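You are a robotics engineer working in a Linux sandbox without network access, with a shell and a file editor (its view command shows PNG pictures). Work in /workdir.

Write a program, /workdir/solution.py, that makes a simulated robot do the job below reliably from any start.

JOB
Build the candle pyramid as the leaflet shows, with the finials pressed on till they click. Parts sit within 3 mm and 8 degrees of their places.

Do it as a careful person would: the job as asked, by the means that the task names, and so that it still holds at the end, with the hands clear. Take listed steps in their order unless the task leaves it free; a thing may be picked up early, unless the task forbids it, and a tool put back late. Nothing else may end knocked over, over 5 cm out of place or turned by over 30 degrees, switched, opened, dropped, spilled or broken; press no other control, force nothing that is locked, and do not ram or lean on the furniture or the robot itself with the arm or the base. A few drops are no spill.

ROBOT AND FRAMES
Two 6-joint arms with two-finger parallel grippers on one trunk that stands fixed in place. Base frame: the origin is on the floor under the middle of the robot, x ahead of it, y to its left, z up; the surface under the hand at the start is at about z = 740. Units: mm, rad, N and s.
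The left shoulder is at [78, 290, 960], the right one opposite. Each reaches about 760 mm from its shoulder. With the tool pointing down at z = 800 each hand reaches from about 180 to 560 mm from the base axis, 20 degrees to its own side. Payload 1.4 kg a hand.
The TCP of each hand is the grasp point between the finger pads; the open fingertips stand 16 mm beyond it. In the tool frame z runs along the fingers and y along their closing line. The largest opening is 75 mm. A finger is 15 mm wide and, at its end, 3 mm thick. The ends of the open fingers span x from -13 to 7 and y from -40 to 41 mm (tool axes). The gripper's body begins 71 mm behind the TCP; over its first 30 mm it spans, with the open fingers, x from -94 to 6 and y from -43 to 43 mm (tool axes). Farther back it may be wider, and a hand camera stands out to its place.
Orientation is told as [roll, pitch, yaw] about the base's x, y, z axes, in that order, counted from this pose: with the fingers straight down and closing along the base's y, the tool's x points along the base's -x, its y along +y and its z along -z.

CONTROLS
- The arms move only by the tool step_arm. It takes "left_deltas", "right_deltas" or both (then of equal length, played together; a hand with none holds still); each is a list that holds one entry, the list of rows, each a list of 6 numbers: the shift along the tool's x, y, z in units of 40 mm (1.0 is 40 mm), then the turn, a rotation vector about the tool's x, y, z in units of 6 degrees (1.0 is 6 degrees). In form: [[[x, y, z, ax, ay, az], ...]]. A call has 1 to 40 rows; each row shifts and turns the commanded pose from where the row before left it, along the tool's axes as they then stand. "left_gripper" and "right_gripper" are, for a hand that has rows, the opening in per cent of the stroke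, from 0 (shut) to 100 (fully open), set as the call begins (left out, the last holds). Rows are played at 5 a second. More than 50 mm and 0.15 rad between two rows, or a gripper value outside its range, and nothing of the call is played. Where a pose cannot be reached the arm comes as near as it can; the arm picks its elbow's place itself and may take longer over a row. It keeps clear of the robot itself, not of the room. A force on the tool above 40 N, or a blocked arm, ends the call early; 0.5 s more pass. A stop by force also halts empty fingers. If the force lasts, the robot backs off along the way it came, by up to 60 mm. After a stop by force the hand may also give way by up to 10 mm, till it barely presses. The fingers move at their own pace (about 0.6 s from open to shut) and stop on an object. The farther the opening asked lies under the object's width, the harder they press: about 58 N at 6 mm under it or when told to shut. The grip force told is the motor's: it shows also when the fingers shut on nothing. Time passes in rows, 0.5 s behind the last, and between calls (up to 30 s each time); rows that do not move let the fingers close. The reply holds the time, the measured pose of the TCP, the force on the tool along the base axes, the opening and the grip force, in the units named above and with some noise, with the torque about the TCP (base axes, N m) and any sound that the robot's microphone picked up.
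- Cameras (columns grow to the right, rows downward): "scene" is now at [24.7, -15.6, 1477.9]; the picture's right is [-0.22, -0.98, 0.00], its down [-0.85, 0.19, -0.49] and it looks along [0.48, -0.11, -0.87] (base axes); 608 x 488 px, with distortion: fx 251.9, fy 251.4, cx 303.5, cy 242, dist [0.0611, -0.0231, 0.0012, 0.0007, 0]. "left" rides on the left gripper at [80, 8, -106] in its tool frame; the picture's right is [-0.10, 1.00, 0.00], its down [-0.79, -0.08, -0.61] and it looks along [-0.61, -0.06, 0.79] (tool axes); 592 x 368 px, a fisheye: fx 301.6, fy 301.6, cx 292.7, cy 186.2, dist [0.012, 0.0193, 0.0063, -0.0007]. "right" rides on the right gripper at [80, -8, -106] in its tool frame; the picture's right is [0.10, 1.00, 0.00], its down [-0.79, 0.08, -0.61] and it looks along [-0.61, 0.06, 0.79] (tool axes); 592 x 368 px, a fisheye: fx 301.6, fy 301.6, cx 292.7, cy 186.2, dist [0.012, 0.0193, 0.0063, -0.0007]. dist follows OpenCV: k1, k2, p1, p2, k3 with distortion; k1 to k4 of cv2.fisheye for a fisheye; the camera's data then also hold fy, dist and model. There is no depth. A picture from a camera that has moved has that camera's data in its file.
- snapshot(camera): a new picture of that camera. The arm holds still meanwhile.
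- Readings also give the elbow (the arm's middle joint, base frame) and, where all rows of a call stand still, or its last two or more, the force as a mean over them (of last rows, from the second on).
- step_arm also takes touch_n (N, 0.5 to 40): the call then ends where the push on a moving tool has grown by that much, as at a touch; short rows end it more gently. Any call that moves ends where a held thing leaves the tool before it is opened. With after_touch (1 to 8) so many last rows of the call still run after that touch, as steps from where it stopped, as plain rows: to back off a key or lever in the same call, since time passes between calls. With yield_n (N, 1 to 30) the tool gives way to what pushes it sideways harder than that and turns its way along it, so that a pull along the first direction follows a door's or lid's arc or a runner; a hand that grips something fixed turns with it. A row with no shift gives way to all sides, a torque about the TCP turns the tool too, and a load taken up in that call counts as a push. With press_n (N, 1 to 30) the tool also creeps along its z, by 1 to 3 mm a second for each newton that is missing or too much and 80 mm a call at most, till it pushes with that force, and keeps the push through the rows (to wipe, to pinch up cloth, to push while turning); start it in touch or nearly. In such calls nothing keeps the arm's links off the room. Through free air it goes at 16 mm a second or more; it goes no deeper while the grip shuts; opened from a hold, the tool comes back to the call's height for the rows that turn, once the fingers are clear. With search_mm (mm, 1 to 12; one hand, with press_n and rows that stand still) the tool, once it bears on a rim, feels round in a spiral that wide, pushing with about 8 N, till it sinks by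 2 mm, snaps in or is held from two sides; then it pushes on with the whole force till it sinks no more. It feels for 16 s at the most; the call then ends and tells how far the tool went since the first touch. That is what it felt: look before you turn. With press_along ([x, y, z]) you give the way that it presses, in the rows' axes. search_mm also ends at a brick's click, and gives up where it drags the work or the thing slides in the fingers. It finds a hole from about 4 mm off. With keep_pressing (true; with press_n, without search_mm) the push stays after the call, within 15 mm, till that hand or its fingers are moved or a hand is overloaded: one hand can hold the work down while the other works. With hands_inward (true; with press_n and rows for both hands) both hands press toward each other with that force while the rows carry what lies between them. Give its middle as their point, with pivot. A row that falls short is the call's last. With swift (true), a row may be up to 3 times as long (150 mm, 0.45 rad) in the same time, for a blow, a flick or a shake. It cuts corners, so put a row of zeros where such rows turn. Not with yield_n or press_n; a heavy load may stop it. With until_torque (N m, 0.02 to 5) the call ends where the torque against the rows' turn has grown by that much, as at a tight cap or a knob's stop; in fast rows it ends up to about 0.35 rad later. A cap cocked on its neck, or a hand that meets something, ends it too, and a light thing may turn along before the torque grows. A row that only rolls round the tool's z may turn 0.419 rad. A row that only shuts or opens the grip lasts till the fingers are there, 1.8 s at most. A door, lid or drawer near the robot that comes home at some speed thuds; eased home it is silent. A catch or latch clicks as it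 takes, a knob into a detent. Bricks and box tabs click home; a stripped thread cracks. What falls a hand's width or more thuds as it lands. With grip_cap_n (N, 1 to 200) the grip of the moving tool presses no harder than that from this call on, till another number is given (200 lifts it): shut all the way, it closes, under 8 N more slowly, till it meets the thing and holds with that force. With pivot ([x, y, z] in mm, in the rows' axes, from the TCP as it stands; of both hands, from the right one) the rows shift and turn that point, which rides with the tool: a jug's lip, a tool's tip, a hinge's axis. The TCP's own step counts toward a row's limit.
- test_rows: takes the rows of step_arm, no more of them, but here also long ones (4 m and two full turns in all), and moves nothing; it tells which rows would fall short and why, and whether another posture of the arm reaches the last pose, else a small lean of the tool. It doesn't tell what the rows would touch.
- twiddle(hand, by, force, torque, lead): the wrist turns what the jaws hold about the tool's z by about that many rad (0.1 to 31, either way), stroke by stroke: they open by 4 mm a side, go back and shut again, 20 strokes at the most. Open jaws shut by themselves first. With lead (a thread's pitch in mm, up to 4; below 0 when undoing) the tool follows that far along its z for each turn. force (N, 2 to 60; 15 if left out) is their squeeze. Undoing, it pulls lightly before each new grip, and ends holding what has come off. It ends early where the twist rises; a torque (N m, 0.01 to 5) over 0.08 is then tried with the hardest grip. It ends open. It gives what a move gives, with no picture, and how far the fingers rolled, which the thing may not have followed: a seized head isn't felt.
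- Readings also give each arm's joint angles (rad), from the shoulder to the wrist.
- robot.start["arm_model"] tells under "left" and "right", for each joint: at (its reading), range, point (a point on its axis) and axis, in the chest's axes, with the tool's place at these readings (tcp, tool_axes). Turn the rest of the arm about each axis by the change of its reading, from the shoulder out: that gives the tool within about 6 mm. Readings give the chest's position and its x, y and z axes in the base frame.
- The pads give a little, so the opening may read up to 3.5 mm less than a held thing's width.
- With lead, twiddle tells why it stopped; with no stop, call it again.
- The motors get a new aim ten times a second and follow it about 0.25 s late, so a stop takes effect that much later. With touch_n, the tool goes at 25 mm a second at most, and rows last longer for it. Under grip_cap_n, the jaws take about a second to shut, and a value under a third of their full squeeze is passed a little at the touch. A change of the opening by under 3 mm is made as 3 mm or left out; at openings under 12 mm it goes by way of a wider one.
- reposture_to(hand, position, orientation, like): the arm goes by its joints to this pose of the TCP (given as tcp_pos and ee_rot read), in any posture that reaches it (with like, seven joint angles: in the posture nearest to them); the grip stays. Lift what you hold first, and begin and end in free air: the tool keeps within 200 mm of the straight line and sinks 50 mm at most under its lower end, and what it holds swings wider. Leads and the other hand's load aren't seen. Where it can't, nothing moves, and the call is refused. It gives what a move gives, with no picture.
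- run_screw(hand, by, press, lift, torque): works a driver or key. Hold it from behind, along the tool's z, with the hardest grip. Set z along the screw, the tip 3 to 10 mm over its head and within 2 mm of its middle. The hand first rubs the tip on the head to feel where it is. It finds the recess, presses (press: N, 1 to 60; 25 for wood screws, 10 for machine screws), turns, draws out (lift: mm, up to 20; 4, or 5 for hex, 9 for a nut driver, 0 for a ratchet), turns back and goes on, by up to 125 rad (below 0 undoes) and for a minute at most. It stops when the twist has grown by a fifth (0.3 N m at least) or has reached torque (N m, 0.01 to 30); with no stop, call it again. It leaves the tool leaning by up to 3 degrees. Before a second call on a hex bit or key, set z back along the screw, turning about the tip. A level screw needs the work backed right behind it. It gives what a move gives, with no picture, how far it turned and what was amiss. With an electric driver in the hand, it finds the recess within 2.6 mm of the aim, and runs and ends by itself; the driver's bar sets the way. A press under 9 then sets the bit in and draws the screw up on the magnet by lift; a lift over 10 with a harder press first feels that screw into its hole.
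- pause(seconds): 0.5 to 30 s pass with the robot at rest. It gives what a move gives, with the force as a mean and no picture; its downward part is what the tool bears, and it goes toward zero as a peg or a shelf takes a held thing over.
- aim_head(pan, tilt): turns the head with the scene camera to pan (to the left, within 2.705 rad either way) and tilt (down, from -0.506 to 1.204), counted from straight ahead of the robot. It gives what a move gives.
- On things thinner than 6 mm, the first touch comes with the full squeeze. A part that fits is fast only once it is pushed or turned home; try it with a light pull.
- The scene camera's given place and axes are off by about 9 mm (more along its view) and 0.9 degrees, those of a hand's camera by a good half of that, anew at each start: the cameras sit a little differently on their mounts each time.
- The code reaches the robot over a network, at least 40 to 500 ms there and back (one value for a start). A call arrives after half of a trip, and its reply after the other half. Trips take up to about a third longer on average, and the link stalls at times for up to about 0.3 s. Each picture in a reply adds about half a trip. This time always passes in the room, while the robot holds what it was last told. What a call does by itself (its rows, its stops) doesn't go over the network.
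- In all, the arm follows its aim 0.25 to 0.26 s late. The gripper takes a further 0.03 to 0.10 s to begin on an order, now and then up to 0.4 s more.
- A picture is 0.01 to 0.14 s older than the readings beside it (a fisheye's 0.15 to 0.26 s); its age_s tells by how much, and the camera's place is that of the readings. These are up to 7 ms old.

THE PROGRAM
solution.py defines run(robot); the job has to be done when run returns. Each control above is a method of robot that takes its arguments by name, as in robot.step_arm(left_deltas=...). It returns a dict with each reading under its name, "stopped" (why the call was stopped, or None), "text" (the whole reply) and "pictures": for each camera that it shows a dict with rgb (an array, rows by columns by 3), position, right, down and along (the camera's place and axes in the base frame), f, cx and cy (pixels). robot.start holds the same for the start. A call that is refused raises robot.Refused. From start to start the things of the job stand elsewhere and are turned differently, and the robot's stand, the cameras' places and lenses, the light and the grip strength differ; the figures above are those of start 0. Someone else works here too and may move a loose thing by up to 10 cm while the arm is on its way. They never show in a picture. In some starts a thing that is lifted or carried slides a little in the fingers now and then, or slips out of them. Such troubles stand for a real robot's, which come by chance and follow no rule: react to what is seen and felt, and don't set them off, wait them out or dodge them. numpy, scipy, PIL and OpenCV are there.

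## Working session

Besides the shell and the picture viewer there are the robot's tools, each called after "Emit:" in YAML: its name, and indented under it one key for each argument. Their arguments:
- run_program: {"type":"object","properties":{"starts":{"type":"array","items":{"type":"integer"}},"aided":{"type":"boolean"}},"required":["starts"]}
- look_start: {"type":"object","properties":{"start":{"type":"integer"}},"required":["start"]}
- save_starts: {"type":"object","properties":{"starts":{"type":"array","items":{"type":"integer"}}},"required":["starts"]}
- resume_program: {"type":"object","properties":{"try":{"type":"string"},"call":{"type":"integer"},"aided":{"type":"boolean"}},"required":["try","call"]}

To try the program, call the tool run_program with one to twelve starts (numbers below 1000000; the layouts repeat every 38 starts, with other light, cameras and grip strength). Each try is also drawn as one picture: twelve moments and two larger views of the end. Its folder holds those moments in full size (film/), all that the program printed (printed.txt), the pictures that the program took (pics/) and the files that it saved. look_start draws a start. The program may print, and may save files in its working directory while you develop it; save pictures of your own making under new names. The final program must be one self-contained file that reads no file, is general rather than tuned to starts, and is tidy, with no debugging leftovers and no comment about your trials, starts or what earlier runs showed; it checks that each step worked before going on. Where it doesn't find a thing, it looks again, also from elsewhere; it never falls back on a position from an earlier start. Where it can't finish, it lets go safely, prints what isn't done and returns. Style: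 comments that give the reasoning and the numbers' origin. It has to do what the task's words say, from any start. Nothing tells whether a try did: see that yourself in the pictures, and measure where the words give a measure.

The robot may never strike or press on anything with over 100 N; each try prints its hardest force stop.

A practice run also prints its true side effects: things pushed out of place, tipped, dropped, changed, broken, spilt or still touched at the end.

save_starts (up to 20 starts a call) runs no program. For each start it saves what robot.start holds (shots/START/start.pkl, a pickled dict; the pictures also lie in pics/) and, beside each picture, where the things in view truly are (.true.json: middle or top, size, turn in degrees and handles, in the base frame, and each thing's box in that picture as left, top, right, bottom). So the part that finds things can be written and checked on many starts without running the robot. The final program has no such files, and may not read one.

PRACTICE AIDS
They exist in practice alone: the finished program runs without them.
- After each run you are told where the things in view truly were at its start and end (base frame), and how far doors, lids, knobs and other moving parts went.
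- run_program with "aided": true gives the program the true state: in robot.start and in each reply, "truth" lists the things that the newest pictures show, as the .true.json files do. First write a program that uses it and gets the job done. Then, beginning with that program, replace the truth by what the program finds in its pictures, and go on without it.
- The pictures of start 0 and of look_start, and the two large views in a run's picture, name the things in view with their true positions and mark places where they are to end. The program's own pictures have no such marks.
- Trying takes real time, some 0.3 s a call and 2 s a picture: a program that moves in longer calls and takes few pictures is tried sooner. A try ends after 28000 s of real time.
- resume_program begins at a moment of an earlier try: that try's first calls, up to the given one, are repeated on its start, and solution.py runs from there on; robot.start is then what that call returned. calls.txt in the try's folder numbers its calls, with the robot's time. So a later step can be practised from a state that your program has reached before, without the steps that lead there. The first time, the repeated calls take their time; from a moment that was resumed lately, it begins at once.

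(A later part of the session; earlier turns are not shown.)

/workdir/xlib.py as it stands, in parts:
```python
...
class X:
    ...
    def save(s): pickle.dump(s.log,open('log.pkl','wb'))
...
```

Emit:
run_program:
  starts: [2102,2091,2074,2076,2078,2079,2080,2082,2083,2086,2089,2095]

```text
start 2102: the program ran to its end; ended at 2398 s after 1109 calls; force stops 0; side effects: none; picture: runs/062_start2102/film.png
truly, at the start (base frame, mm): pyramid base middle [621.0, 14.0, 755.0], turned -92.0 degrees; maple turntable middle [441.0, -250.0, 753.0], turned -77.0 degrees; cherry crown middle [644.0, -181.0, 752.0], turned -94.0 degrees; fan shaft middle [386.0, -153.0, 825.0], turned -94.0 degrees; vane wheel middle [648.0, 227.0, 763.0], turned -87.0 degrees; maple pillar middle [470.0, 282.0, 822.0], turned -88.0 degrees; turned tree middle [398.0, 339.0, 767.0], turned -51.0 degrees; red candle middle [416.0, 280.0, 780.0], turned -88.0 degrees; maple pillar middle [472.0, 234.0, 822.0], turned -88.0 degrees; turned tree middle [461.0, -9.0, 767.0], turned 143.0 degrees; red candle middle [418.0, 232.0, 780.0], turned -88.0 degrees; maple pillar middle [474.0, 186.0, 822.0], turned -88.0 degrees; turned tree middle [354.0, -132.0, 767.0], turned 82.0 degrees; red candle middle [420.0, 184.0, 780.0], turned -88.0 degrees; maple pillar middle [476.0, 138.0, 822.0], turned -88.0 degrees; turned tree middle [464.0, -154.0, 767.0], turned 148.0 degrees
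truly, at the end (base frame, mm): pyramid base middle [588.0, 11.0, 755.0], turned -60.0 degrees; maple turntable middle [588.0, 11.0, 776.0], turned -58.0 degrees; cherry crown middle [588.0, 11.0, 883.0], turned -59.0 degrees; vane wheel middle [588.0, 11.0, 941.0], turned -80.0 degrees; red candle middle [519.0, -30.0, 796.0], turned -105.0 degrees; maple pillar middle [602.0, 67.0, 818.0], turned -90.0 degrees; red candle middle [548.0, 80.0, 796.0], turned -108.0 degrees; maple pillar middle [573.0, -46.0, 818.0], turned -117.0 degrees; turned tree middle [563.0, -5.0, 791.0], turned 105.0 degrees; red candle middle [628.0, -58.0, 796.0], turned -87.0 degrees; maple pillar middle [531.0, 26.0, 818.0], turned -102.0 degrees; turned tree middle [572.0, 36.0, 791.0], turned -157.0 degrees; walnut finial middle [531.0, 26.0, 895.0], turned 89.0 degrees; walnut finial middle [602.0, 67.0, 895.0], turned 131.0 degrees; walnut finial middle [644.0, -4.0, 895.0], turned -127.0 degrees; turned lid middle [408.0, 455.0, 756.0], turned -90.0 degrees
A turntable has been seen in its place.
A tree has been seen in its place.
A tree has been seen in its place.
A tree has been seen in its place.
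A tree has been seen in its place.
A pillar has been seen in its place.
A pillar has been seen in its place.
A pillar has been seen in its place.
A pillar has been seen in its place.
A candle has been seen in its place.
A candle has been seen in its place.
A candle has been seen in its place.
A candle has been seen in its place.
A crown has been seen in its place.
A finial has clicked on.
A finial has clicked on.
A finial has clicked on.
A finial has clicked on.
A fan shaft has been seen in its place.
A vane wheel has been seen in its place.
The pyramid is built.

start 2091: the program ran to its end; ended at 2646 s after 1118 calls; force stops 0; side effects: none; picture: runs/062_start2091/film.png
truly, at the start (base frame, mm): pyramid base middle [552.0, -26.0, 755.0], turned -90.0 degrees; maple turntable middle [475.0, -269.0, 753.0], turned 90.0 degrees; cherry crown middle [618.0, -219.0, 752.0], turned 85.0 degrees; fan shaft middle [377.0, -217.0, 825.0], turned -85.0 degrees; vane wheel middle [602.0, 182.0, 763.0], turned -94.0 degrees; maple pillar middle [394.0, 243.0, 822.0], turned -91.0 degrees; turned tree middle [683.0, -15.0, 767.0], turned 54.0 degrees; red candle middle [340.0, 245.0, 780.0], turned -91.0 degrees; maple pillar middle [393.0, 195.0, 822.0], turned -91.0 degrees; turned tree middle [350.0, -307.0, 767.0], turned -83.0 degrees; red candle middle [339.0, 197.0, 780.0], turned -91.0 degrees; maple pillar middle [392.0, 147.0, 822.0], turned -91.0 degrees; turned tree middle [318.0, -177.0, 767.0], turned 83.0 degrees; red candle middle [338.0, 149.0, 780.0], turned -91.0 degrees; maple pillar middle [391.0, 99.0, 822.0], turned -91.0 degrees; turned tree middle [584.0, -345.0, 767.0], turned -38.0 degrees
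truly, at the end (base frame, mm): pyramid base middle [553.0, -33.0, 755.0], turned -54.0 degrees; maple turntable middle [553.0, -32.0, 776.0], turned 122.0 degrees; cherry crown middle [553.0, -32.0, 883.0], turned 126.0 degrees; fan shaft middle [553.0, -32.0, 851.0], turned -76.0 degrees; vane wheel middle [553.0, -32.0, 941.0], turned -114.0 degrees; maple pillar middle [496.0, -23.0, 819.0], turned -112.0 degrees; turned tree middle [528.0, -48.0, 791.0], turned 34.0 degrees; maple pillar middle [562.0, 25.0, 818.0], turned -107.0 degrees; turned tree middle [569.0, -58.0, 791.0], turned -60.0 degrees; red candle middle [490.0, -80.0, 796.0], turned -127.0 degrees; maple pillar middle [544.0, -90.0, 818.0], turned -120.0 degrees; turned tree middle [537.0, -7.0, 791.0], turned 85.0 degrees; red candle middle [507.0, 32.0, 796.0], turned -65.0 degrees; maple pillar middle [611.0, -41.0, 819.0], turned -120.0 degrees; red candle middle [601.0, -97.0, 796.0], turned -84.0 degrees; walnut finial middle [496.0, -23.0, 895.0], turned -162.0 degrees
Trouble: the turntable is not where it was seen.
A turntable has been seen in its place.
A tree has been seen in its place.
A tree has been seen in its place.
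A tree has been seen in its place.
A tree has been seen in its place.
A pillar has been seen in its place.
A pillar has been seen in its place.
A pillar has been seen in its place.
A pillar has been seen in its place.
A candle has been seen in its place.
A candle has been seen in its place.
A candle has been seen in its place.
A candle has been seen in its place.
A crown has been seen in its place.
A finial has clicked on.
A finial has clicked on.
A finial has clicked on.
A finial has clicked on.
Trouble: the base is not where it was expected.
A fan shaft has been seen in its place.
A vane wheel has been seen in its place.
The pyramid is built.

start 2074: the program ran to its end; ended at 2145 s after 1068 calls; force stops 0; side effects: none; picture: runs/062_start2074/film.png
truly, at the start (base frame, mm): pyramid base middle [453.0, 124.0, 755.0], turned -90.0 degrees; maple turntable middle [296.0, -126.0, 753.0], turned -100.0 degrees; cherry crown middle [494.0, -108.0, 752.0], turned 73.0 degrees; fan shaft middle [258.0, -34.0, 825.0], turned -90.0 degrees; vane wheel middle [461.0, 331.0, 763.0], turned -88.0 degrees; maple pillar middle [312.0, 377.0, 822.0], turned -90.0 degrees; turned tree middle [310.0, 124.0, 767.0], turned -87.0 degrees; red candle middle [258.0, 377.0, 780.0], turned -90.0 degrees; maple pillar middle [312.0, 329.0, 822.0], turned -90.0 degrees; turned tree middle [208.0, 7.0, 767.0], turned -120.0 degrees; red candle middle [258.0, 329.0, 780.0], turned -90.0 degrees; maple pillar middle [312.0, 281.0, 822.0], turned -90.0 degrees; turned tree middle [310.0, -209.0, 767.0], turned 64.0 degrees; red candle middle [258.0, 281.0, 780.0], turned -90.0 degrees; maple pillar middle [312.0, 233.0, 822.0], turned -90.0 degrees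; turned tree middle [220.0, 90.0, 767.0], turned -8.0 degrees
truly, at the end (base frame, mm): pyramid base middle [451.0, 123.0, 755.0], turned -91.0 degrees; maple turntable middle [451.0, 123.0, 776.0], turned 2.0 degrees; cherry crown middle [451.0, 123.0, 883.0], turned 89.0 degrees; vane wheel middle [450.0, 124.0, 941.0], turned -116.0 degrees; maple pillar middle [411.0, 164.0, 818.0], turned -101.0 degrees; turned tree middle [421.0, 122.0, 791.0], turned -120.0 degrees; red candle middle [372.0, 124.0, 796.0], turned 170.0 degrees; maple pillar middle [410.0, 82.0, 818.0], turned -145.0 degrees; red candle middle [451.0, 43.0, 796.0], turned -120.0 degrees; red candle middle [453.0, 203.0, 796.0], turned 19.0 degrees; walnut finial middle [410.0, 164.0, 895.0], turned -115.0 degrees; walnut finial middle [493.0, 163.0, 895.0], turned -93.0 degrees; walnut finial middle [410.0, 82.0, 895.0], turned -124.0 degrees; felt dauber middle [260.0, 478.0, 767.0], turned -90.0 degrees; cherry jam plug middle [305.0, -500.0, 762.0], turned -90.0 degrees; rubber washer middle [295.0, -436.0, 744.0], turned -90.0 degrees
A turntable has been seen in its place.
A tree has been seen in its place.
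A tree has been seen in its place.
A tree has been seen in its place.
A tree has been seen in its place.
A pillar has been seen in its place.
A pillar has been seen in its place.
A pillar has been seen in its place.
A pillar has been seen in its place.
A candle has been seen in its place.
A candle has been seen in its place.
A candle has been seen in its place.
A candle has been seen in its place.
A crown has been seen in its place.
A finial has clicked on.
A finial has clicked on.
A finial has clicked on.
A finial has clicked on.
A fan shaft has been seen in its place.
A vane wheel has been seen in its place.
The pyramid is built.

start 2076: the program ran to its end; ended at 2779 s after 1363 calls; force stops 0; side effects: none; picture: runs/062_start2076/film.png
truly, at the start (base frame, mm): pyramid base middle [595.0, 110.0, 755.0], turned -90.0 degrees; maple turntable middle [491.0, -161.0, 753.0], turned 22.0 degrees; cherry crown middle [651.0, -127.0, 752.0], turned -17.0 degrees; fan shaft middle [415.0, -15.0, 825.0], turned -88.0 degrees; vane wheel middle [628.0, 317.0, 763.0], turned -91.0 degrees; maple pillar middle [491.0, 424.0, 822.0], turned -92.0 degrees; turned tree middle [365.0, 96.0, 767.0], turned -156.0 degrees; red candle middle [437.0, 426.0, 780.0], turned -92.0 degrees; maple pillar middle [490.0, 376.0, 822.0], turned -92.0 degrees; turned tree middle [356.0, 335.0, 767.0], turned -146.0 degrees; red candle middle [436.0, 378.0, 780.0], turned -92.0 degrees; maple pillar middle [488.0, 328.0, 822.0], turned -92.0 degrees; turned tree middle [355.0, 190.0, 767.0], turned -52.0 degrees; red candle middle [434.0, 330.0, 780.0], turned -92.0 degrees; maple pillar middle [487.0, 280.0, 822.0], turned -92.0 degrees; turned tree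 middle [539.0, -73.0, 767.0], turned -79.0 degrees
truly, at the end (base frame, mm): pyramid base middle [581.0, 101.0, 755.0], turned -58.0 degrees; maple turntable middle [581.0, 101.0, 776.0], turned 33.0 degrees; cherry crown middle [581.0, 100.0, 882.0], turned 32.0 degrees; vane wheel middle [581.0, 101.0, 941.0], turned -112.0 degrees; maple pillar middle [524.0, 114.0, 818.0], turned -134.0 degrees; maple pillar middle [568.0, 44.0, 818.0], turned -130.0 degrees; red candle middle [514.0, 58.0, 796.0], turned -108.0 degrees; maple pillar middle [594.0, 157.0, 818.0], turned -118.0 degrees; turned tree middle [564.0, 126.0, 791.0], turned -78.0 degrees; red candle middle [539.0, 168.0, 796.0], turned -119.0 degrees; turned tree middle [556.0, 85.0, 791.0], turned -15.0 degrees; red candle middle [624.0, 34.0, 796.0], turned -88.0 degrees; walnut finial middle [524.0, 114.0, 895.0], turned 117.0 degrees; walnut finial middle [594.0, 157.0, 895.0], turned 120.0 degrees; walnut finial middle [568.0, 44.0, 895.0], turned -116.0 degrees; felt dauber middle [410.0, 478.0, 767.0], turned -90.0 degrees
A turntable has been seen in its place.
A tree has been seen in its place.
A tree has been seen in its place.
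A tree has been seen in its place.
A tree has been seen in its place.
A pillar has been seen in its place.
Trouble: no part for this step can be got at.
Trouble: no part for this step can be got at.
Trouble: no part for this step can be got at.
A turntable has been seen in its place.
A pillar has been seen in its place.
A pillar has been seen in its place.
A pillar has been seen in its place.
A candle has been seen in its place.
Trouble: the candle has missed its hole.
A candle has been seen in its place.
A candle has been seen in its place.
A candle has been seen in its place.
A crown has been seen in its place.
A finial has clicked on.
A finial has clicked on.
A finial has clicked on.
A finial has clicked on.
A fan shaft has been seen in its place.
A vane wheel has been seen in its place.
The pyramid is built.

start 2078: the program ran to its end; ended at 2160 s after 1150 calls; force stops 0; side effects: none; picture: runs/062_start2078/film.png
truly, at the start (base frame, mm): pyramid base middle [568.0, 19.0, 755.0], turned -87.0 degrees; maple turntable middle [446.0, -240.0, 753.0], turned -84.0 degrees; cherry crown middle [602.0, -238.0, 752.0], turned -167.0 degrees; fan shaft middle [358.0, -134.0, 825.0], turned -90.0 degrees; vane wheel middle [560.0, 243.0, 763.0], turned 178.0 degrees; maple pillar middle [402.0, 280.0, 822.0], turned -87.0 degrees; turned tree middle [312.0, -203.0, 767.0], turned 91.0 degrees; red candle middle [348.0, 277.0, 780.0], turned -87.0 degrees; maple pillar middle [405.0, 232.0, 822.0], turned -87.0 degrees; turned tree middle [425.0, 62.0, 767.0], turned -100.0 degrees; red candle middle [351.0, 229.0, 780.0], turned -87.0 degrees; maple pillar middle [408.0, 184.0, 822.0], turned -87.0 degrees; turned tree middle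 [307.0, -113.0, 767.0], turned 22.0 degrees; red candle middle [354.0, 181.0, 780.0], turned -87.0 degrees; maple pillar middle [411.0, 136.0, 822.0], turned -87.0 degrees; turned tree middle [409.0, 3.0, 767.0], turned -41.0 degrees
truly, at the end (base frame, mm): pyramid base middle [551.0, 5.0, 755.0], turned -60.0 degrees; maple turntable middle [551.0, 5.0, 776.0], turned -62.0 degrees; cherry crown middle [551.0, 5.0, 882.0], turned -149.0 degrees; vane wheel middle [552.0, 5.0, 941.0], turned 151.0 degrees; maple pillar middle [566.0, 62.0, 818.0], turned -115.0 degrees; maple pillar middle [537.0, -51.0, 818.0], turned -115.0 degrees; turned tree middle [536.0, 32.0, 791.0], turned -162.0 degrees; red candle middle [482.0, -35.0, 796.0], turned -125.0 degrees; maple pillar middle [495.0, 20.0, 818.0], turned -107.0 degrees; turned tree middle [524.0, -9.0, 791.0], turned 91.0 degrees; red candle middle [511.0, 74.0, 796.0], turned -76.0 degrees; maple pillar middle [607.0, -9.0, 818.0], turned -109.0 degrees; red candle middle [592.0, -63.0, 796.0], turned -84.0 degrees; walnut finial middle [607.0, -9.0, 895.0], turned -135.0 degrees; walnut finial middle [566.0, 62.0, 895.0], turned -130.0 degrees; walnut finial middle [537.0, -51.0, 895.0], turned -89.0 degrees
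A turntable has been seen in its place.
A tree has been seen in its place.
A tree has been seen in its place.
A tree has been seen in its place.
A tree has been seen in its place.
A pillar has been seen in its place.
A pillar has been seen in its place.
A pillar has been seen in its place.
A pillar has been seen in its place.
A candle has been seen in its place.
A candle has been seen in its place.
A candle has been seen in its place.
A candle has been seen in its place.
A crown has been seen in its place.
A finial has clicked on.
A finial has clicked on.
A finial has clicked on.
A finial has clicked on.
A fan shaft has been seen in its place.
A vane wheel has been seen in its place.
The pyramid is built.

start 2079: the program ran to its end; ended at 2260 s after 1106 calls; force stops 0; side effects: none; picture: runs/062_start2079/film.png
truly, at the start (base frame, mm): pyramid base middle [484.0, 12.0, 755.0], turned 179.0 degrees; maple turntable middle [345.0, -272.0, 753.0], turned -118.0 degrees; cherry crown middle [517.0, -212.0, 752.0], turned -96.0 degrees; fan shaft middle [258.0, -134.0, 825.0], turned -90.0 degrees; vane wheel middle [495.0, 216.0, 763.0], turned -85.0 degrees; maple pillar middle [312.0, 264.0, 822.0], turned -93.0 degrees; turned tree middle [348.0, -7.0, 767.0], turned -71.0 degrees; red candle middle [258.0, 266.0, 780.0], turned -93.0 degrees; maple pillar middle [310.0, 216.0, 822.0], turned -93.0 degrees; turned tree middle [367.0, 294.0, 767.0], turned -172.0 degrees; red candle middle [256.0, 218.0, 780.0], turned -93.0 degrees; maple pillar middle [308.0, 168.0, 822.0], turned -93.0 degrees; turned tree middle [208.0, -12.0, 767.0], turned -4.0 degrees; red candle middle [254.0, 170.0, 780.0], turned -93.0 degrees;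 maple pillar middle [306.0, 120.0, 822.0], turned -93.0 degrees; turned tree middle [309.0, 60.0, 767.0], turned 86.0 degrees
truly, at the end (base frame, mm): pyramid base middle [481.0, 12.0, 755.0], turned 179.0 degrees; maple turntable middle [481.0, 12.0, 776.0], turned -88.0 degrees; cherry crown middle [481.0, 12.0, 882.0], turned -91.0 degrees; fan shaft middle [481.0, 12.0, 851.0], turned -57.0 degrees; vane wheel middle [481.0, 13.0, 941.0], turned -111.0 degrees; maple pillar middle [439.0, -28.0, 818.0], turned -98.0 degrees; red candle middle [400.0, 13.0, 796.0], turned -145.0 degrees; maple pillar middle [440.0, 54.0, 818.0], turned -104.0 degrees; turned tree middle [480.0, 43.0, 791.0], turned -83.0 degrees; red candle middle [481.0, -68.0, 796.0], turned -132.0 degrees; turned tree middle [451.0, 11.0, 791.0], turned 145.0 degrees; red candle middle [483.0, 92.0, 796.0], turned -53.0 degrees; maple pillar middle [521.0, -30.0, 818.0], turned -119.0 degrees; walnut finial middle [440.0, 54.0, 895.0], turned 178.0 degrees; walnut finial middle [523.0, 53.0, 895.0], turned 168.0 degrees; walnut finial middle [439.0, -28.0, 895.0], turned -138.0 degrees
A turntable has been seen in its place.
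A tree has been seen in its place.
A tree has been seen in its place.
A tree has been seen in its place.
A tree has been seen in its place.
A pillar has been seen in its place.
A pillar has been seen in its place.
A pillar has been seen in its place.
A pillar has been seen in its place.
A candle has been seen in its place.
A candle has been seen in its place.
A candle has been seen in its place.
A candle has been seen in its place.
A crown has been seen in its place.
A finial has clicked on.
A finial has clicked on.
A finial has clicked on.
A finial has clicked on.
A fan shaft has been seen in its place.
A vane wheel has been seen in its place.
The pyramid is built.

start 2080: the program ran to its end; ended at 2478 s after 1216 calls; force stops 0; side effects: none; picture: runs/062_start2080/film.png
truly, at the start (base frame, mm): pyramid base middle [534.0, -49.0, 755.0], turned -85.0 degrees; maple turntable middle [392.0, -274.0, 753.0], turned -85.0 degrees; cherry crown middle [571.0, -268.0, 752.0], turned 56.0 degrees; fan shaft middle [308.0, -184.0, 825.0], turned -90.0 degrees; vane wheel middle [524.0, 169.0, 763.0], turned -81.0 degrees; maple pillar middle [362.0, 227.0, 822.0], turned -90.0 degrees; turned tree middle [257.0, 109.0, 767.0], turned 63.0 degrees; red candle middle [308.0, 227.0, 780.0], turned -90.0 degrees; maple pillar middle [362.0, 179.0, 822.0], turned -90.0 degrees; turned tree middle [363.0, 34.0, 749.0], turned 117.0 degrees; red candle middle [308.0, 179.0, 780.0], turned -90.0 degrees; maple pillar middle [362.0, 131.0, 822.0], turned -90.0 degrees; turned tree middle [427.0, 33.0, 749.0], turned 129.0 degrees; red candle middle [308.0, 131.0, 780.0], turned -90.0 degrees; maple pillar middle [362.0, 83.0, 822.0], turned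 -90.0 degrees; turned tree middle [271.0, -5.0, 767.0], turned -175.0 degrees
truly, at the end (base frame, mm): pyramid base middle [508.0, -57.0, 755.0], turned -124.0 degrees; maple turntable middle [508.0, -56.0, 776.0], turned -36.0 degrees; cherry crown middle [508.0, -57.0, 883.0], turned 56.0 degrees; fan shaft middle [507.0, -57.0, 851.0], turned -122.0 degrees; vane wheel middle [507.0, -56.0, 941.0], turned -95.0 degrees; maple pillar middle [497.0, 0.0, 818.0], turned -109.0 degrees; turned tree middle [532.0, -74.0, 791.0], turned -83.0 degrees; red candle middle [441.0, -11.0, 796.0], turned -147.0 degrees; maple pillar middle [450.0, -67.0, 819.0], turned -118.0 degrees; turned tree middle [484.0, -39.0, 791.0], turned -65.0 degrees; red candle middle [462.0, -122.0, 796.0], turned -115.0 degrees; maple pillar middle [518.0, -114.0, 818.0], turned -123.0 degrees; turned tree middle [490.0, -80.0, 791.0], turned -33.0 degrees; red candle middle [553.0, 9.0, 796.0], turned -85.0 degrees; maple pillar middle [565.0, -46.0, 819.0], turned -123.0 degrees; turned tree middle [525.0, -32.0, 791.0], turned -136.0 degrees
A turntable has been seen in its place.
A tree has been seen in its place.
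Trouble: the fingers shut to 10 mm on the tree.
A tree has been seen in its place.
Trouble: the left arm does not get to where it is sent.
A tree has been seen in its place.
Trouble: the tree is not where it was seen.
A tree has been seen in its place.
A pillar has been seen in its place.
A pillar has been seen in its place.
A pillar has been seen in its place.
A pillar has been seen in its place.
A candle has been seen in its place.
A candle has been seen in its place.
A candle has been seen in its place.
A candle has been seen in its place.
A crown has been seen in its place.
A finial has clicked on.
A finial has clicked on.
A finial has clicked on.
A finial has clicked on.
A fan shaft has been seen in its place.
A vane wheel has been seen in its place.
The pyramid is built.

start 2082: the program ran to its end; ended at 1962 s after 1058 calls; force stops 0; side effects: none; picture: runs/062_start2082/film.png
truly, at the start (base frame, mm): pyramid base middle [450.0, 56.0, 755.0], turned -91.0 degrees; maple turntable middle [352.0, -203.0, 753.0], turned -93.0 degrees; cherry crown middle [573.0, -143.0, 752.0], turned -93.0 degrees; fan shaft middle [258.0, -67.0, 825.0], turned -90.0 degrees; vane wheel middle [430.0, 275.0, 763.0], turned -97.0 degrees; maple pillar middle [294.0, 356.0, 822.0], turned -91.0 degrees; turned tree middle [215.0, -35.0, 767.0], turned -12.0 degrees; red candle middle [240.0, 356.0, 780.0], turned -91.0 degrees; maple pillar middle [293.0, 308.0, 822.0], turned -91.0 degrees; turned tree middle [298.0, 64.0, 767.0], turned 153.0 degrees; red candle middle [239.0, 308.0, 780.0], turned -91.0 degrees; maple pillar middle [293.0, 260.0, 822.0], turned -91.0 degrees; turned tree middle [262.0, -215.0, 767.0], turned 177.0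 degrees; red candle middle [239.0, 260.0, 780.0], turned -91.0 degrees; maple pillar middle [292.0, 212.0, 822.0], turned -91.0 degrees; turned tree middle [211.0, -256.0, 767.0], turned 120.0 degrees
truly, at the end (base frame, mm): pyramid base middle [450.0, 56.0, 755.0], turned -91.0 degrees; maple turntable middle [449.0, 57.0, 776.0], turned -90.0 degrees; cherry crown middle [449.0, 57.0, 883.0], turned -91.0 degrees; vane wheel middle [449.0, 57.0, 941.0], turned -127.0 degrees; maple pillar middle [409.0, 98.0, 818.0], turned -157.0 degrees; turned tree middle [419.0, 57.0, 791.0], turned 50.0 degrees; red candle middle [452.0, 137.0, 796.0], turned -153.0 degrees; maple pillar middle [408.0, 16.0, 818.0], turned -99.0 degrees; red candle middle [370.0, 58.0, 796.0], turned -141.0 degrees; red candle middle [449.0, -24.0, 796.0], turned -132.0 degrees; walnut finial middle [409.0, 98.0, 895.0], turned -140.0 degrees; walnut finial middle [408.0, 16.0, 895.0], turned 155.0 degrees; walnut finial middle [491.0, 97.0, 895.0], turned -178.0 degrees; felt dauber middle [260.0, 428.0, 767.0], turned -90.0 degrees; turned lid middle [258.0, 505.0, 756.0], turned -90.0 degrees; cherry jam plug middle [305.0, -550.0, 762.0], turned -90.0 degrees
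A turntable has been seen in its place.
A tree has been seen in its place.
A tree has been seen in its place.
A tree has been seen in its place.
A tree has been seen in its place.
A pillar has been seen in its place.
A pillar has been seen in its place.
A pillar has been seen in its place.
A pillar has been seen in its place.
A candle has been seen in its place.
A candle has been seen in its place.
A candle has been seen in its place.
A candle has been seen in its place.
A crown has been seen in its place.
A finial has clicked on.
A finial has clicked on.
A finial has clicked on.
A finial has clicked on.
A fan shaft has been seen in its place.
A vane wheel has been seen in its place.
The pyramid is built.

start 2083: the program ran to its end; ended at 2355 s after 1225 calls; force stops 0; side effects: none; picture: runs/062_start2083/film.png
truly, at the start (base frame, mm): pyramid base middle [596.0, -109.0, 755.0], turned -90.0 degrees; maple turntable middle [475.0, -335.0, 753.0], turned -91.0 degrees; cherry crown middle [684.0, -319.0, 752.0], turned 116.0 degrees; fan shaft middle [408.0, -234.0, 825.0], turned -90.0 degrees; vane wheel middle [612.0, 110.0, 763.0], turned -95.0 degrees; maple pillar middle [454.0, 220.0, 822.0], turned -91.0 degrees; turned tree middle [354.0, -236.0, 767.0], turned 91.0 degrees; red candle middle [400.0, 222.0, 780.0], turned -91.0 degrees; maple pillar middle [452.0, 172.0, 822.0], turned -91.0 degrees; turned tree middle [370.0, -282.0, 767.0], turned 179.0 degrees; red candle middle [398.0, 174.0, 780.0], turned -91.0 degrees; maple pillar middle [451.0, 124.0, 822.0], turned -91.0 degrees; turned tree middle [471.0, -98.0, 767.0], turned -144.0 degrees; red candle middle [397.0, 126.0, 780.0], turned -91.0 degrees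; maple pillar middle [450.0, 76.0, 822.0], turned -91.0 degrees; turned tree middle [558.0, -290.0, 767.0], turned -88.0 degrees
truly, at the end (base frame, mm): pyramid base middle [572.0, -102.0, 755.0], turned -130.0 degrees; maple turntable middle [572.0, -101.0, 776.0], turned -43.0 degrees; cherry crown middle [572.0, -102.0, 883.0], turned 140.0 degrees; fan shaft middle [572.0, -102.0, 851.0], turned -79.0 degrees; vane wheel middle [572.0, -101.0, 941.0], turned -80.0 degrees; maple pillar middle [514.0, -106.0, 819.0], turned -126.0 degrees; turned tree middle [551.0, -123.0, 791.0], turned 141.0 degrees; red candle middle [511.0, -50.0, 796.0], turned -121.0 degrees; maple pillar middle [567.0, -44.0, 818.0], turned -124.0 degrees; turned tree middle [592.0, -80.0, 791.0], turned 157.0 degrees; red candle middle [521.0, -162.0, 796.0], turned -90.0 degrees; maple pillar middle [577.0, -159.0, 818.0], turned -126.0 degrees; turned tree middle [550.0, -81.0, 791.0], turned 172.0 degrees; red candle middle [634.0, -153.0, 796.0], turned -108.0 degrees; maple pillar middle [630.0, -97.0, 819.0], turned -111.0 degrees; turned tree middle [593.0, -122.0, 791.0], turned -139.0 degrees
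A turntable has been seen in its place.
A tree has been seen in its place.
A tree has been seen in its place.
A tree has been seen in its place.
A tree has been seen in its place.
A pillar has been seen in its place.
A pillar has been seen in its place.
A pillar has been seen in its place.
A pillar has been seen in its place.
Trouble: the candle has missed its hole.
A candle has been seen in its place.
A candle has been seen in its place.
A candle has been seen in its place.
A candle has been seen in its place.
A crown has been seen in its place.
A finial has clicked on.
A finial has clicked on.
A finial has clicked on.
A finial has clicked on.
A fan shaft has been seen in its place.
A vane wheel has been seen in its place.
The pyramid is built.

start 2086: the program ran to its end; ended at 2219 s after 1150 calls; force stops 0; side effects: none; picture: runs/062_start2086/film.png
truly, at the start (base frame, mm): pyramid base middle [472.0, -2.0, 755.0], turned 175.0 degrees; maple turntable middle [361.0, -298.0, 753.0], turned -179.0 degrees; cherry crown middle [505.0, -210.0, 752.0], turned -90.0 degrees; fan shaft middle [258.0, -134.0, 825.0], turned -90.0 degrees; vane wheel middle [455.0, 238.0, 763.0], turned -86.0 degrees; maple pillar middle [303.0, 296.0, 822.0], turned -87.0 degrees; turned tree middle [296.0, 79.0, 767.0], turned -134.0 degrees; red candle middle [249.0, 293.0, 780.0], turned -87.0 degrees; maple pillar middle [305.0, 248.0, 822.0], turned -87.0 degrees; turned tree middle [324.0, 28.0, 767.0], turned 40.0 degrees; red candle middle [251.0, 245.0, 780.0], turned -87.0 degrees; maple pillar middle [308.0, 200.0, 822.0], turned -87.0 degrees; turned tree middle [316.0, -224.0, 767.0], turned 98.0 degrees; red candle middle [254.0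, 197.0, 780.0], turned -87.0 degrees; maple pillar middle [310.0, 152.0, 822.0], turned -87.0 degrees; turned tree middle [222.0, -89.0, 767.0], turned -176.0 degrees
truly, at the end (base frame, mm): pyramid base middle [459.0, -1.0, 755.0], turned 151.0 degrees; maple turntable middle [459.0, -1.0, 776.0], turned -120.0 degrees; cherry crown middle [459.0, -1.0, 883.0], turned -29.0 degrees; fan shaft middle [459.0, -1.0, 851.0], turned -60.0 degrees; vane wheel middle [459.0, -2.0, 941.0], turned -118.0 degrees; maple pillar middle [403.0, -17.0, 819.0], turned -96.0 degrees; red candle middle [389.0, 38.0, 796.0], turned -147.0 degrees; maple pillar middle [443.0, 55.0, 818.0], turned -84.0 degrees; red candle middle [422.0, -71.0, 796.0], turned -134.0 degrees; turned tree middle [433.0, 14.0, 791.0], turned -107.0 degrees; red candle middle [498.0, 69.0, 796.0], turned -6.0 degrees; walnut finial middle [443.0, 55.0, 895.0], turned -104.0 degrees; walnut finial middle [403.0, -17.0, 895.0], turned -171.0 degrees; walnut finial middle [515.0, 16.0, 895.0], turned -104.0 degrees; turned pot middle [260.0, 545.0, 759.0], turned -90.0 degrees; turned lid middle [258.0, 455.0, 756.0], turned -90.0 degrees
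A turntable has been seen in its place.
A tree has been seen in its place.
A tree has been seen in its place.
A tree has been seen in its place.
A tree has been seen in its place.
A pillar has been seen in its place.
A pillar has been seen in its place.
A pillar has been seen in its place.
A pillar has been seen in its place.
A candle has been seen in its place.
A candle has been seen in its place.
A candle has been seen in its place.
A candle has been seen in its place.
Trouble: the right arm stopped: stopped in row 6 (right hand): the held thing left the tool; the commanded pose is now the measured one.
Trouble: the crown has left the fingers.
A crown has been seen in its place.
A finial has clicked on.
A finial has clicked on.
A finial has clicked on.
A finial has clicked on.
A fan shaft has been seen in its place.
A vane wheel has been seen in its place.
The pyramid is built.

start 2089: the program ran to its end; ended at 2545 s after 1205 calls; force stops 0; side effects: none; picture: runs/062_start2089/film.png
truly, at the start (base frame, mm): pyramid base middle [545.0, 110.0, 755.0], turned -90.0 degrees; maple turntable middle [474.0, -108.0, 753.0], turned -84.0 degrees; cherry crown middle [630.0, -118.0, 752.0], turned 2.0 degrees; fan shaft middle [358.0, -34.0, 825.0], turned -90.0 degrees; vane wheel middle [581.0, 330.0, 763.0], turned -100.0 degrees; maple pillar middle [434.0, 396.0, 822.0], turned -99.0 degrees; turned tree middle [301.0, 389.0, 767.0], turned -91.0 degrees; red candle middle [380.0, 404.0, 780.0], turned -99.0 degrees; maple pillar middle [427.0, 348.0, 822.0], turned -99.0 degrees; turned tree middle [309.0, 97.0, 767.0], turned -7.0 degrees; red candle middle [373.0, 356.0, 780.0], turned -99.0 degrees; maple pillar middle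 [419.0, 301.0, 822.0], turned -99.0 degrees; turned tree middle [405.0, 149.0, 767.0], turned -61.0 degrees; red candle middle [366.0, 309.0, 780.0], turned -99.0 degrees; maple pillar middle [412.0, 253.0, 822.0], turned -99.0 degrees; turned tree middle [307.0, 183.0, 767.0], turned -56.0 degrees
truly, at the end (base frame, mm): pyramid base middle [526.0, -5.0, 755.0], turned -62.0 degrees; maple turntable middle [526.0, -5.0, 776.0], turned -62.0 degrees; cherry crown middle [526.0, -5.0, 882.0], turned 28.0 degrees; fan shaft middle [525.0, -5.0, 851.0], turned -74.0 degrees; vane wheel middle [525.0, -5.0, 941.0], turned -137.0 degrees; maple pillar middle [581.0, -22.0, 818.0], turned -133.0 degrees; turned tree middle [540.0, -31.0, 791.0], turned 168.0 degrees; maple pillar middle [509.0, -60.0, 818.0], turned -147.0 degrees; turned tree middle [499.0, -19.0, 791.0], turned -38.0 degrees; red candle middle [489.0, 66.0, 796.0], turned -129.0 degrees; maple pillar middle [543.0, 51.0, 818.0], turned -132.0 degrees; red candle middle [455.0, -43.0, 796.0], turned -109.0 degrees; maple pillar middle [470.0, 12.0, 818.0], turned -124.0 degrees; turned tree middle [512.0, 22.0, 791.0], turned -49.0 degrees; red candle middle [564.0, -75.0, 796.0], turned -92.0 degrees; walnut finial middle [470.0, 12.0, 895.0], turned -56.0 degrees
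A turntable has been seen in its place.
A tree has been seen in its place.
A tree has been seen in its place.
A tree has been seen in its place.
A tree has been seen in its place.
A pillar has been seen in its place.
A pillar has been seen in its place.
A pillar has been seen in its place.
A pillar has been seen in its place.
A candle has been seen in its place.
A candle has been seen in its place.
A candle has been seen in its place.
A candle has been seen in its place.
A crown has been seen in its place.
A finial has clicked on.
A finial has clicked on.
A finial has clicked on.
A finial has clicked on.
A fan shaft has been seen in its place.
A vane wheel has been seen in its place.
The pyramid is built.

start 2095: the program ran to its end; ended at 2319 s after 1083 calls; force stops 0; side effects: none; picture: runs/062_start2095/film.png
truly, at the start (base frame, mm): pyramid base middle [445.0, 110.0, 755.0], turned -90.0 degrees; maple turntable middle [335.0, -128.0, 753.0], turned -88.0 degrees; cherry crown middle [502.0, -107.0, 752.0], turned 89.0 degrees; fan shaft middle [258.0, -34.0, 825.0], turned -90.0 degrees; vane wheel middle [486.0, 333.0, 763.0], turned -98.0 degrees; maple pillar middle [336.0, 423.0, 822.0], turned -85.0 degrees; turned tree middle [320.0, 173.0, 767.0], turned -13.0 degrees; red candle middle [283.0, 419.0, 780.0], turned -85.0 degrees; maple pillar middle [341.0, 376.0, 822.0], turned -85.0 degrees; turned tree middle [216.0, 63.0, 767.0], turned 6.0 degrees; red candle middle [287.0, 371.0, 780.0], turned -85.0 degrees; maple pillar middle [345.0, 328.0, 822.0], turned -85.0 degrees; turned tree middle [206.0, 293.0, 767.0], turned -73.0 degrees; red candle middle [291.0, 323.0, 780.0], turned -85.0 degrees; maple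 pillar middle [349.0, 280.0, 822.0], turned -85.0 degrees; turned tree middle [219.0, 129.0, 767.0], turned 66.0 degrees
truly, at the end (base frame, mm): pyramid base middle [443.0, 110.0, 755.0], turned -90.0 degrees; maple turntable middle [442.0, 110.0, 776.0], turned -2.0 degrees; cherry crown middle [442.0, 110.0, 883.0], turned -179.0 degrees; vane wheel middle [442.0, 110.0, 941.0], turned -79.0 degrees; red candle middle [443.0, 190.0, 796.0], turned -115.0 degrees; maple pillar middle [401.0, 151.0, 818.0], turned -101.0 degrees; turned tree middle [412.0, 111.0, 791.0], turned -172.0 degrees; red candle middle [362.0, 110.0, 796.0], turned 177.0 degrees; maple pillar middle [402.0, 69.0, 818.0], turned -118.0 degrees; red candle middle [443.0, 30.0, 796.0], turned -94.0 degrees; walnut finial middle [484.0, 69.0, 895.0], turned -139.0 degrees; walnut finial middle [402.0, 69.0, 895.0], turned -102.0 degrees; walnut finial middle [401.0, 151.0, 895.0], turned -85.0 degrees; walnut finial middle [483.0, 151.0, 895.0], turned 130.0 degrees; felt dauber middle [260.0, 478.0, 767.0], turned -90.0 degrees; cherry jam plug middle [305.0, -500.0, 762.0], turned -90.0 degrees
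A turntable has been seen in its place.
A tree has been seen in its place.
A tree has been seen in its place.
A tree has been seen in its place.
A tree has been seen in its place.
A pillar has been seen in its place.
A pillar has been seen in its place.
A pillar has been seen in its place.
A pillar has been seen in its place.
A candle has been seen in its place.
A candle has been seen in its place.
A candle has been seen in its place.
A candle has been seen in its place.
Trouble: the crown has swung in the fingers.
A crown has been seen in its place.
A finial has clicked on.
A finial has clicked on.
A finial has clicked on.
A finial has clicked on.
A fan shaft has been seen in its place.
A vane wheel has been seen in its place.
The pyramid is built.
```

```bash
cd /workdir && python - <<'EOF'
from PIL import Image
import glob
S=[2102,2091,2074,2076,2078,2079,2080,2082,2083,2086,2089,2095]
W=Image.new('RGB',(4*480,3*400))
for k,s in enumerate(S):
    fs=sorted(glob.glob(f'runs/062_start{s}/pics/*.*g'))
    im=Image.open(fs[-1]).rotate(180)
    W.paste(im.crop((56,0,536,368)),(k%4*480,k//4*400))
    print(s,len(fs),fs[-1].split('/')[-1])
W.save('tmp/a.png')
EOF
cat pw.py; cat cm.py; ls runs/062_start2076; grep -n -i "aim_head\|scene" runs/062_start2076/calls.txt | cut -c1-100 | head -20
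```

```text
2102 297 993_left.png
2091 328 995_right.png
2074 290 999_left.png
2076 375 995_right.png
2078 347 997_left.png
2079 310 999_left.png
2080 330 997_left.png
2082 289 993_left.png
2083 344 994_right.png
2086 323 994_left.png
2089 328 998_right.png
2095 305 995_left.png
"""pw.py RUN n,n,... [cols]: the pictures with these numbers (or the next ones), upright"""
import sys,cv2,numpy as np,glob
F={int(f.split('/')[-1].split('_')[0]):f for f in glob.glob(f'/workdir/runs/{sys.argv[1]}/pics/*.png')}; c=int(sys.argv[3]) if len(sys.argv)>3 else 3; ims=[]
for n in map(int,sys.argv[2].split(',')):
    n=min(k for k in F if k>=n); im=cv2.imread(F[n]); im=cv2.resize(im[60:300,110:496],(592,368),interpolation=cv2.INTER_CUBIC) if 'scene' in F[n] else im[::-1,::-1].copy()
    im=(255*(im/255.)**0.8).astype(np.uint8); cv2.putText(im,F[n].split('/')[-1][:-4],(5,22),0,0.7,(0,255,255),2); ims.append(im)
ims+=[0*ims[0]]*(-len(ims)%c); S=np.vstack([np.hstack(ims[k:k+c]) for k in range(0,len(ims),c)]); f=min(1,1400/S.shape[1]); cv2.imwrite('/workdir/tmp/a.png',cv2.resize(S,None,fx=f,fy=f,interpolation=cv2.INTER_AREA))
"""cm.py RUN lo hi: the calls between these picture numbers, with their durations"""
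import sys,glob
r=sys.argv[1]; P=sorted((int(f.split('/')[-1].split('_')[0]),f.split('_')[-1][0]) for f in glob.glob(f'/workdir/runs/{r}/pics/*.png'))[3:]
k=0;t=0;n=0
for l in open(f'/workdir/runs/{r}/calls.txt'):
    c,s,_,name=l.split()[:4]; s=float(s)
    if name=='snapshot': n=P[k][0]; name='PIC%d%s'%P[k]; k+=1
    if int(sys.argv[2])<=n<int(sys.argv[3]): print(c,name.replace('step_arm','') ,'%.1f'%(s-t),end='; ')
    t=s
calls.txt
film
film.png
pics
printed.txt
solution.py
5:5 9.5 s aim_head
```

View /workdir/tmp/a.png

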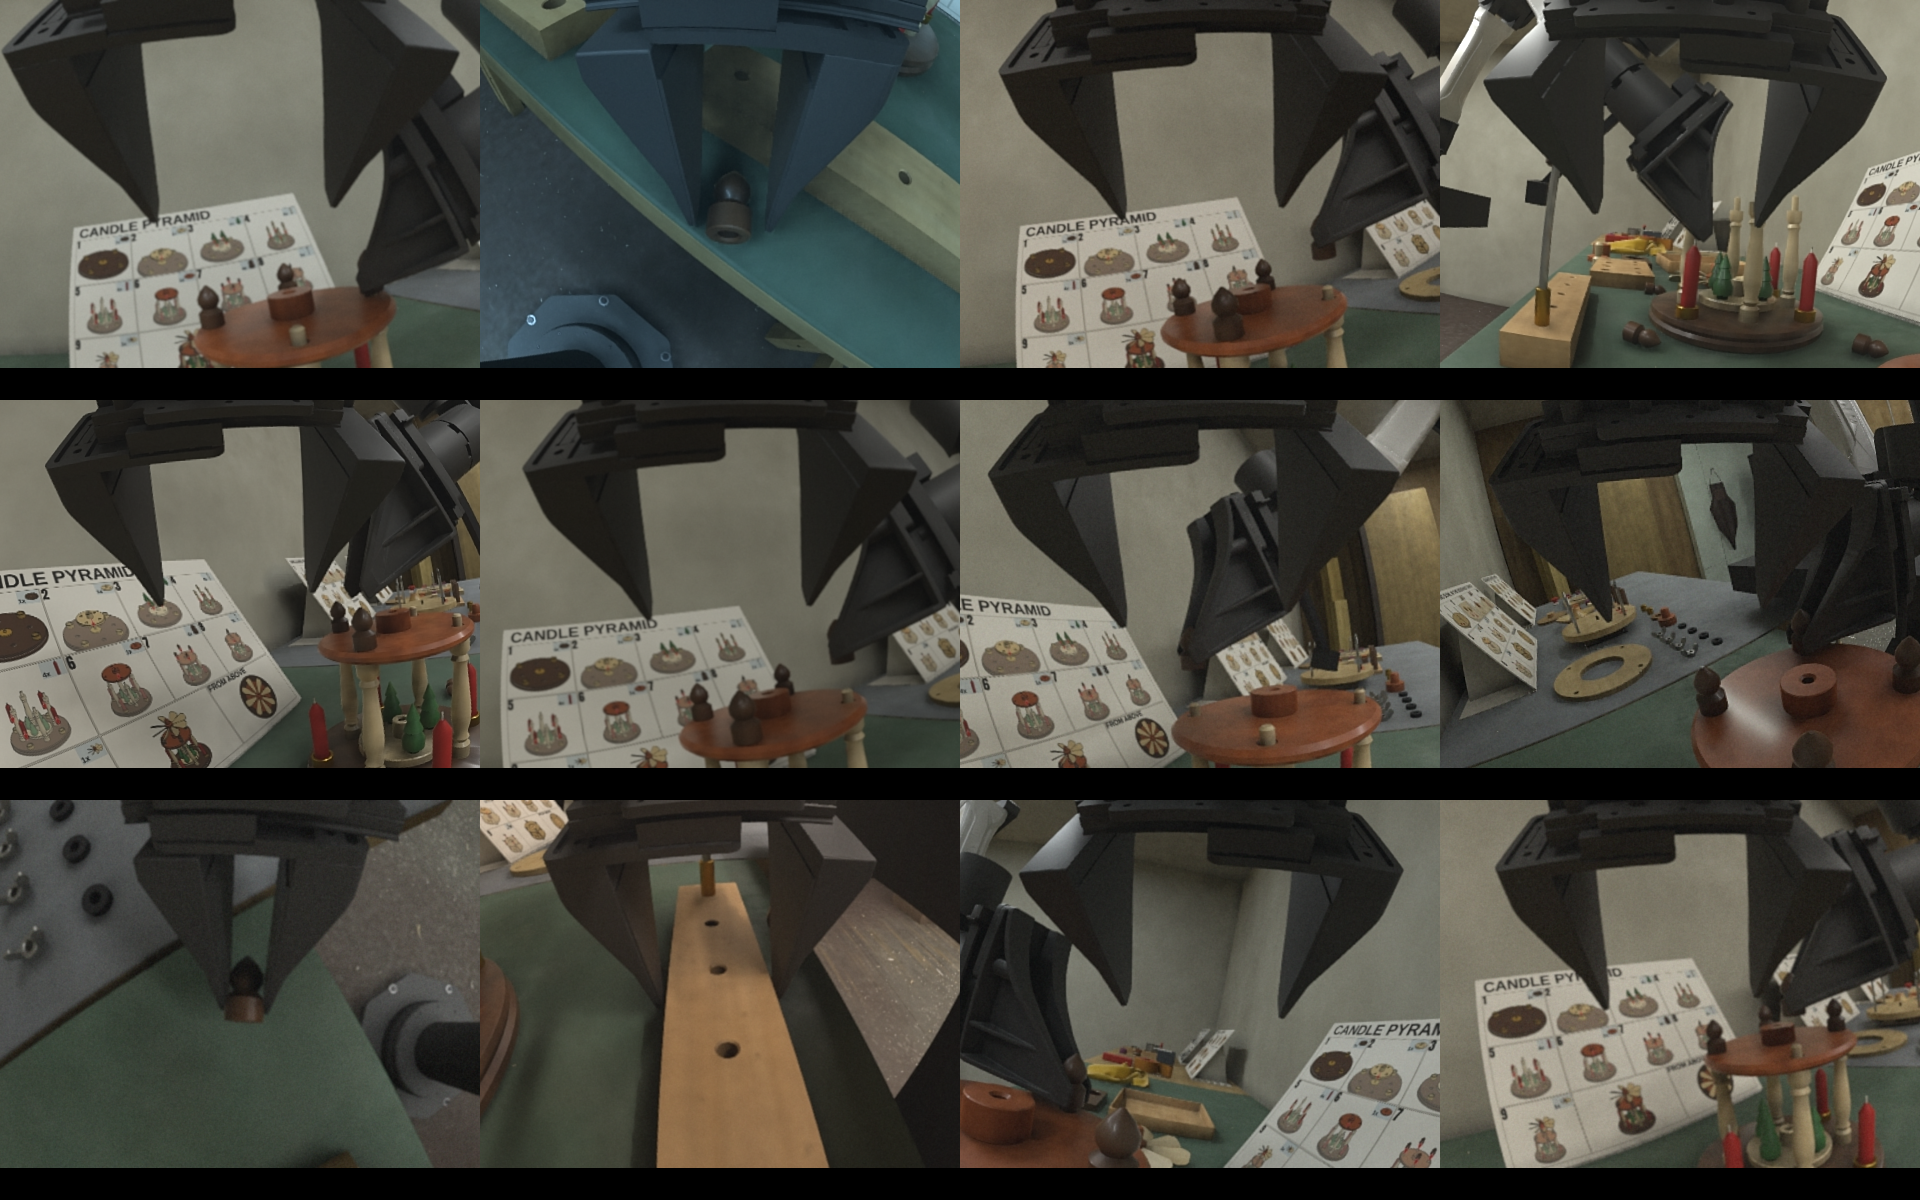

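```bash
cd /workdir && ls runs/062_start2076/film | head -20; python - <<'EOF'
from PIL import Image, ImageDraw
import glob
S=[2102,2091,2074,2076,2078,2079,2080,2082,2083,2086,2089,2095]
W=Image.new('RGB',(4*480,3*300))
for k,s in enumerate(S):
    fs=sorted(glob.glob(f'runs/062_start{s}/pics/*.png'),key=lambda f:int(f.split('/')[-1].split('_')[0]))
    im=Image.open(fs[-1]).rotate(180).resize((480,298)).point(lambda v:255*(v/255)**.75)
    ImageDraw.Draw(im).text((5,5),str(s),fill='yellow')
    W.paste(im,(k%4*480,k//4*300))
W.save('tmp/b.png')
EOF
ls runs/062_start2076/pics | grep scene.png | sort -n | tr '\n' ' '; python cm.py 062_start2076 440 700 | cut -c1-3500
```

```text
00_0s.png
01_59s.png
02_158s.png
03_297s.png
04_461s.png
05_718s.png
06_1024s.png
07_1271s.png
08_1571s.png
09_1934s.png
10_2378s.png
11_2779s.png
000_scene.png 007_scene.png 056_scene.png 383_scene.png 420_scene.png 506_scene.png 407 PIC448l 0.2; 408 PIC449r 0.2; 409  2.0; 410  2.2; 411  1.7; 412  1.7; 413  1.6; 414 PIC455l 0.2; 415 PIC456r 0.2; 416  3.7; 417 PIC458l 0.2; 418 PIC459r 0.2; 419  2.0; 420  1.7; 421 PIC462l 0.2; 422 PIC463r 0.2; 423  3.9; 424 PIC466l 0.1; 425 PIC467r 0.2; 426  2.1; 427  1.6; 428 PIC470l 0.2; 429 PIC471r 0.2; 430  3.8; 431 PIC473l 0.2; 432 PIC474r 0.2; 433  2.2; 434 PIC476l 0.2; 435 PIC477r 0.2; 436  3.3; 437  1.9; 438  1.8; 439  1.7; 440  1.9; 441 PIC483l 0.2; 442 PIC484r 0.2; 443  4.2; 444  5.9; 445  4.6; 446 reposture_to 0.8; 447  4.9; 448  1.6; 449  3.9; 450 PIC492l 0.1; 451  2.8; 452 PIC495l 0.1; 453  1.9; 454  1.7; 455  1.6; 456  2.7; 457  1.8; 458  1.7; 459  1.9; 460 PIC503l 0.1; 461  2.8; 462  6.3; 463 PIC506s 0.6; 464  4.0; 465 PIC508l 0.1; 466  2.9; 467 PIC510l 0.2; 468  4.1; 469 PIC512l 0.2; 470  3.9; 471 PIC514l 0.2; 472  2.9; 473 PIC516l 0.1; 474  4.2;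 475 PIC518l 0.1; 476  3.0; 477 PIC520l 0.1; 478  4.4; 479 PIC522l 0.1; 480 reposture_to 1.0; 481  5.0; 482 PIC525l 0.1; 483  4.4; 484  4.9; 485 PIC528r 0.2; 486  3.3; 487 PIC530r 0.2; 488  4.1; 489 PIC532r 0.1; 490  3.2; 491 PIC535r 0.1; 492  3.0; 493 PIC537r 0.1; 494  5.4; 495 PIC539r 0.1; 496  4.5; 497 PIC541r 0.2; 498  5.9; 499 PIC543r 0.2; 500  4.5; 501  12.2; 502  2.9; 503 PIC547l 0.2; 504  1.9; 505  2.4; 506 PIC550l 0.2; 507  2.0; 508  1.7; 509  1.6; 510  2.5; 511 PIC555l 0.1; 512  4.4; 513  2.5; 514  1.7; 515  1.7; 516  1.6; 517  3.7; 518  1.9; 519  6.3; 520  1.7; 521  3.6; 522 PIC567l 0.2; 523 PIC568r 0.2; 524  2.6; 525  1.7; 526  1.6; 527  1.9; 528  1.7; 529  1.6; 530  1.7; 531 PIC576l 0.1; 532 PIC577r 0.3; 533  2.3; 534  1.9; 535 PIC580l 0.1; 536 PIC581r 0.3; 537  2.5; 538  1.9; 539  1.6; 540  2.0; 541 PIC586l 0.2; 542 PIC587r 0.2; 543  4.5; 544 reposture_to 0.9; 545  5.6; 546  4.0; 547 reposture_to 0.9; 548  4.0; 549  1.7; 550  1.6; 551  1.7; 552 PIC598l 0.2; 553  1.8; 554  2.5; 555 PIC601l 0.1; 556  1.9; 557  1.7; 558  1.7; 559  1.6; 560  2.7; 561 PIC607l 0.1; 562  1.9; 563  3.1; 564  1.6; 565  1.7; 566  6.8; 567  2.5; 568 PIC614l 0.1; 569 PIC615r 0.3; 570  2.5; 571  1.7; 572 PIC618l 0.2; 573 PIC619r 0.2; 574  2.3; 575 PIC621l 0.1; 576 PIC622r 0.3; 577  3.7; 578  1.8; 579  1.9; 580  1.7; 581  1.8; 582 PIC628l 0.2; 583 PIC629r 0.2; 584  6.8; 585  6.2; 586  2.9; 587 reposture_to 0.8; 588  3.5; 589  1.8; 590  1.7; 591 PIC638l 0.1; 592  1.9; 593  2.5; 594 PIC641l 0.1; 595  1.9; 596  1.7; 597  1.6; 598  2.5; 599 PIC646l 0.1; 600  4.3; 601  4.1; 602  1.6; 603  4.1; 604  1.6; 605  1.7; 606  6.7; 607  3.7; 608 PIC655l 0.1; 609 PIC656r 0.3; 610  2.5; 611  1.7; 612  1.6; 613  1.7; 614  1.6; 615  1.7; 616  1.6; 617  1.7; 618 PIC666l 0.1; 619 PIC667r 0.3; 620  2.3; 621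 PIC669l 0.1; 622 PIC670r 0.2; 623  3.6; 624  1.8; 625  1.9; 626  1.6; 627  2.0; 628 PIC676l 0.1; 629 PIC677r 0.2; 630  6.2; 631  6.2; 632  2.8; 633 reposture_to 0.8; 634  4.5; 635  1.6; 636 PIC684l 0.2; 637  1.8; 638  2.5; 639 PIC687l 0.1; 640  1.8; 641  2.5; 642 PIC690l 0.2; 643  2.2; 644  3.8; 645  1.7; 646  1.9; 647  6.3; 648  1.6; 649  1.7; 650  3.8; 
```

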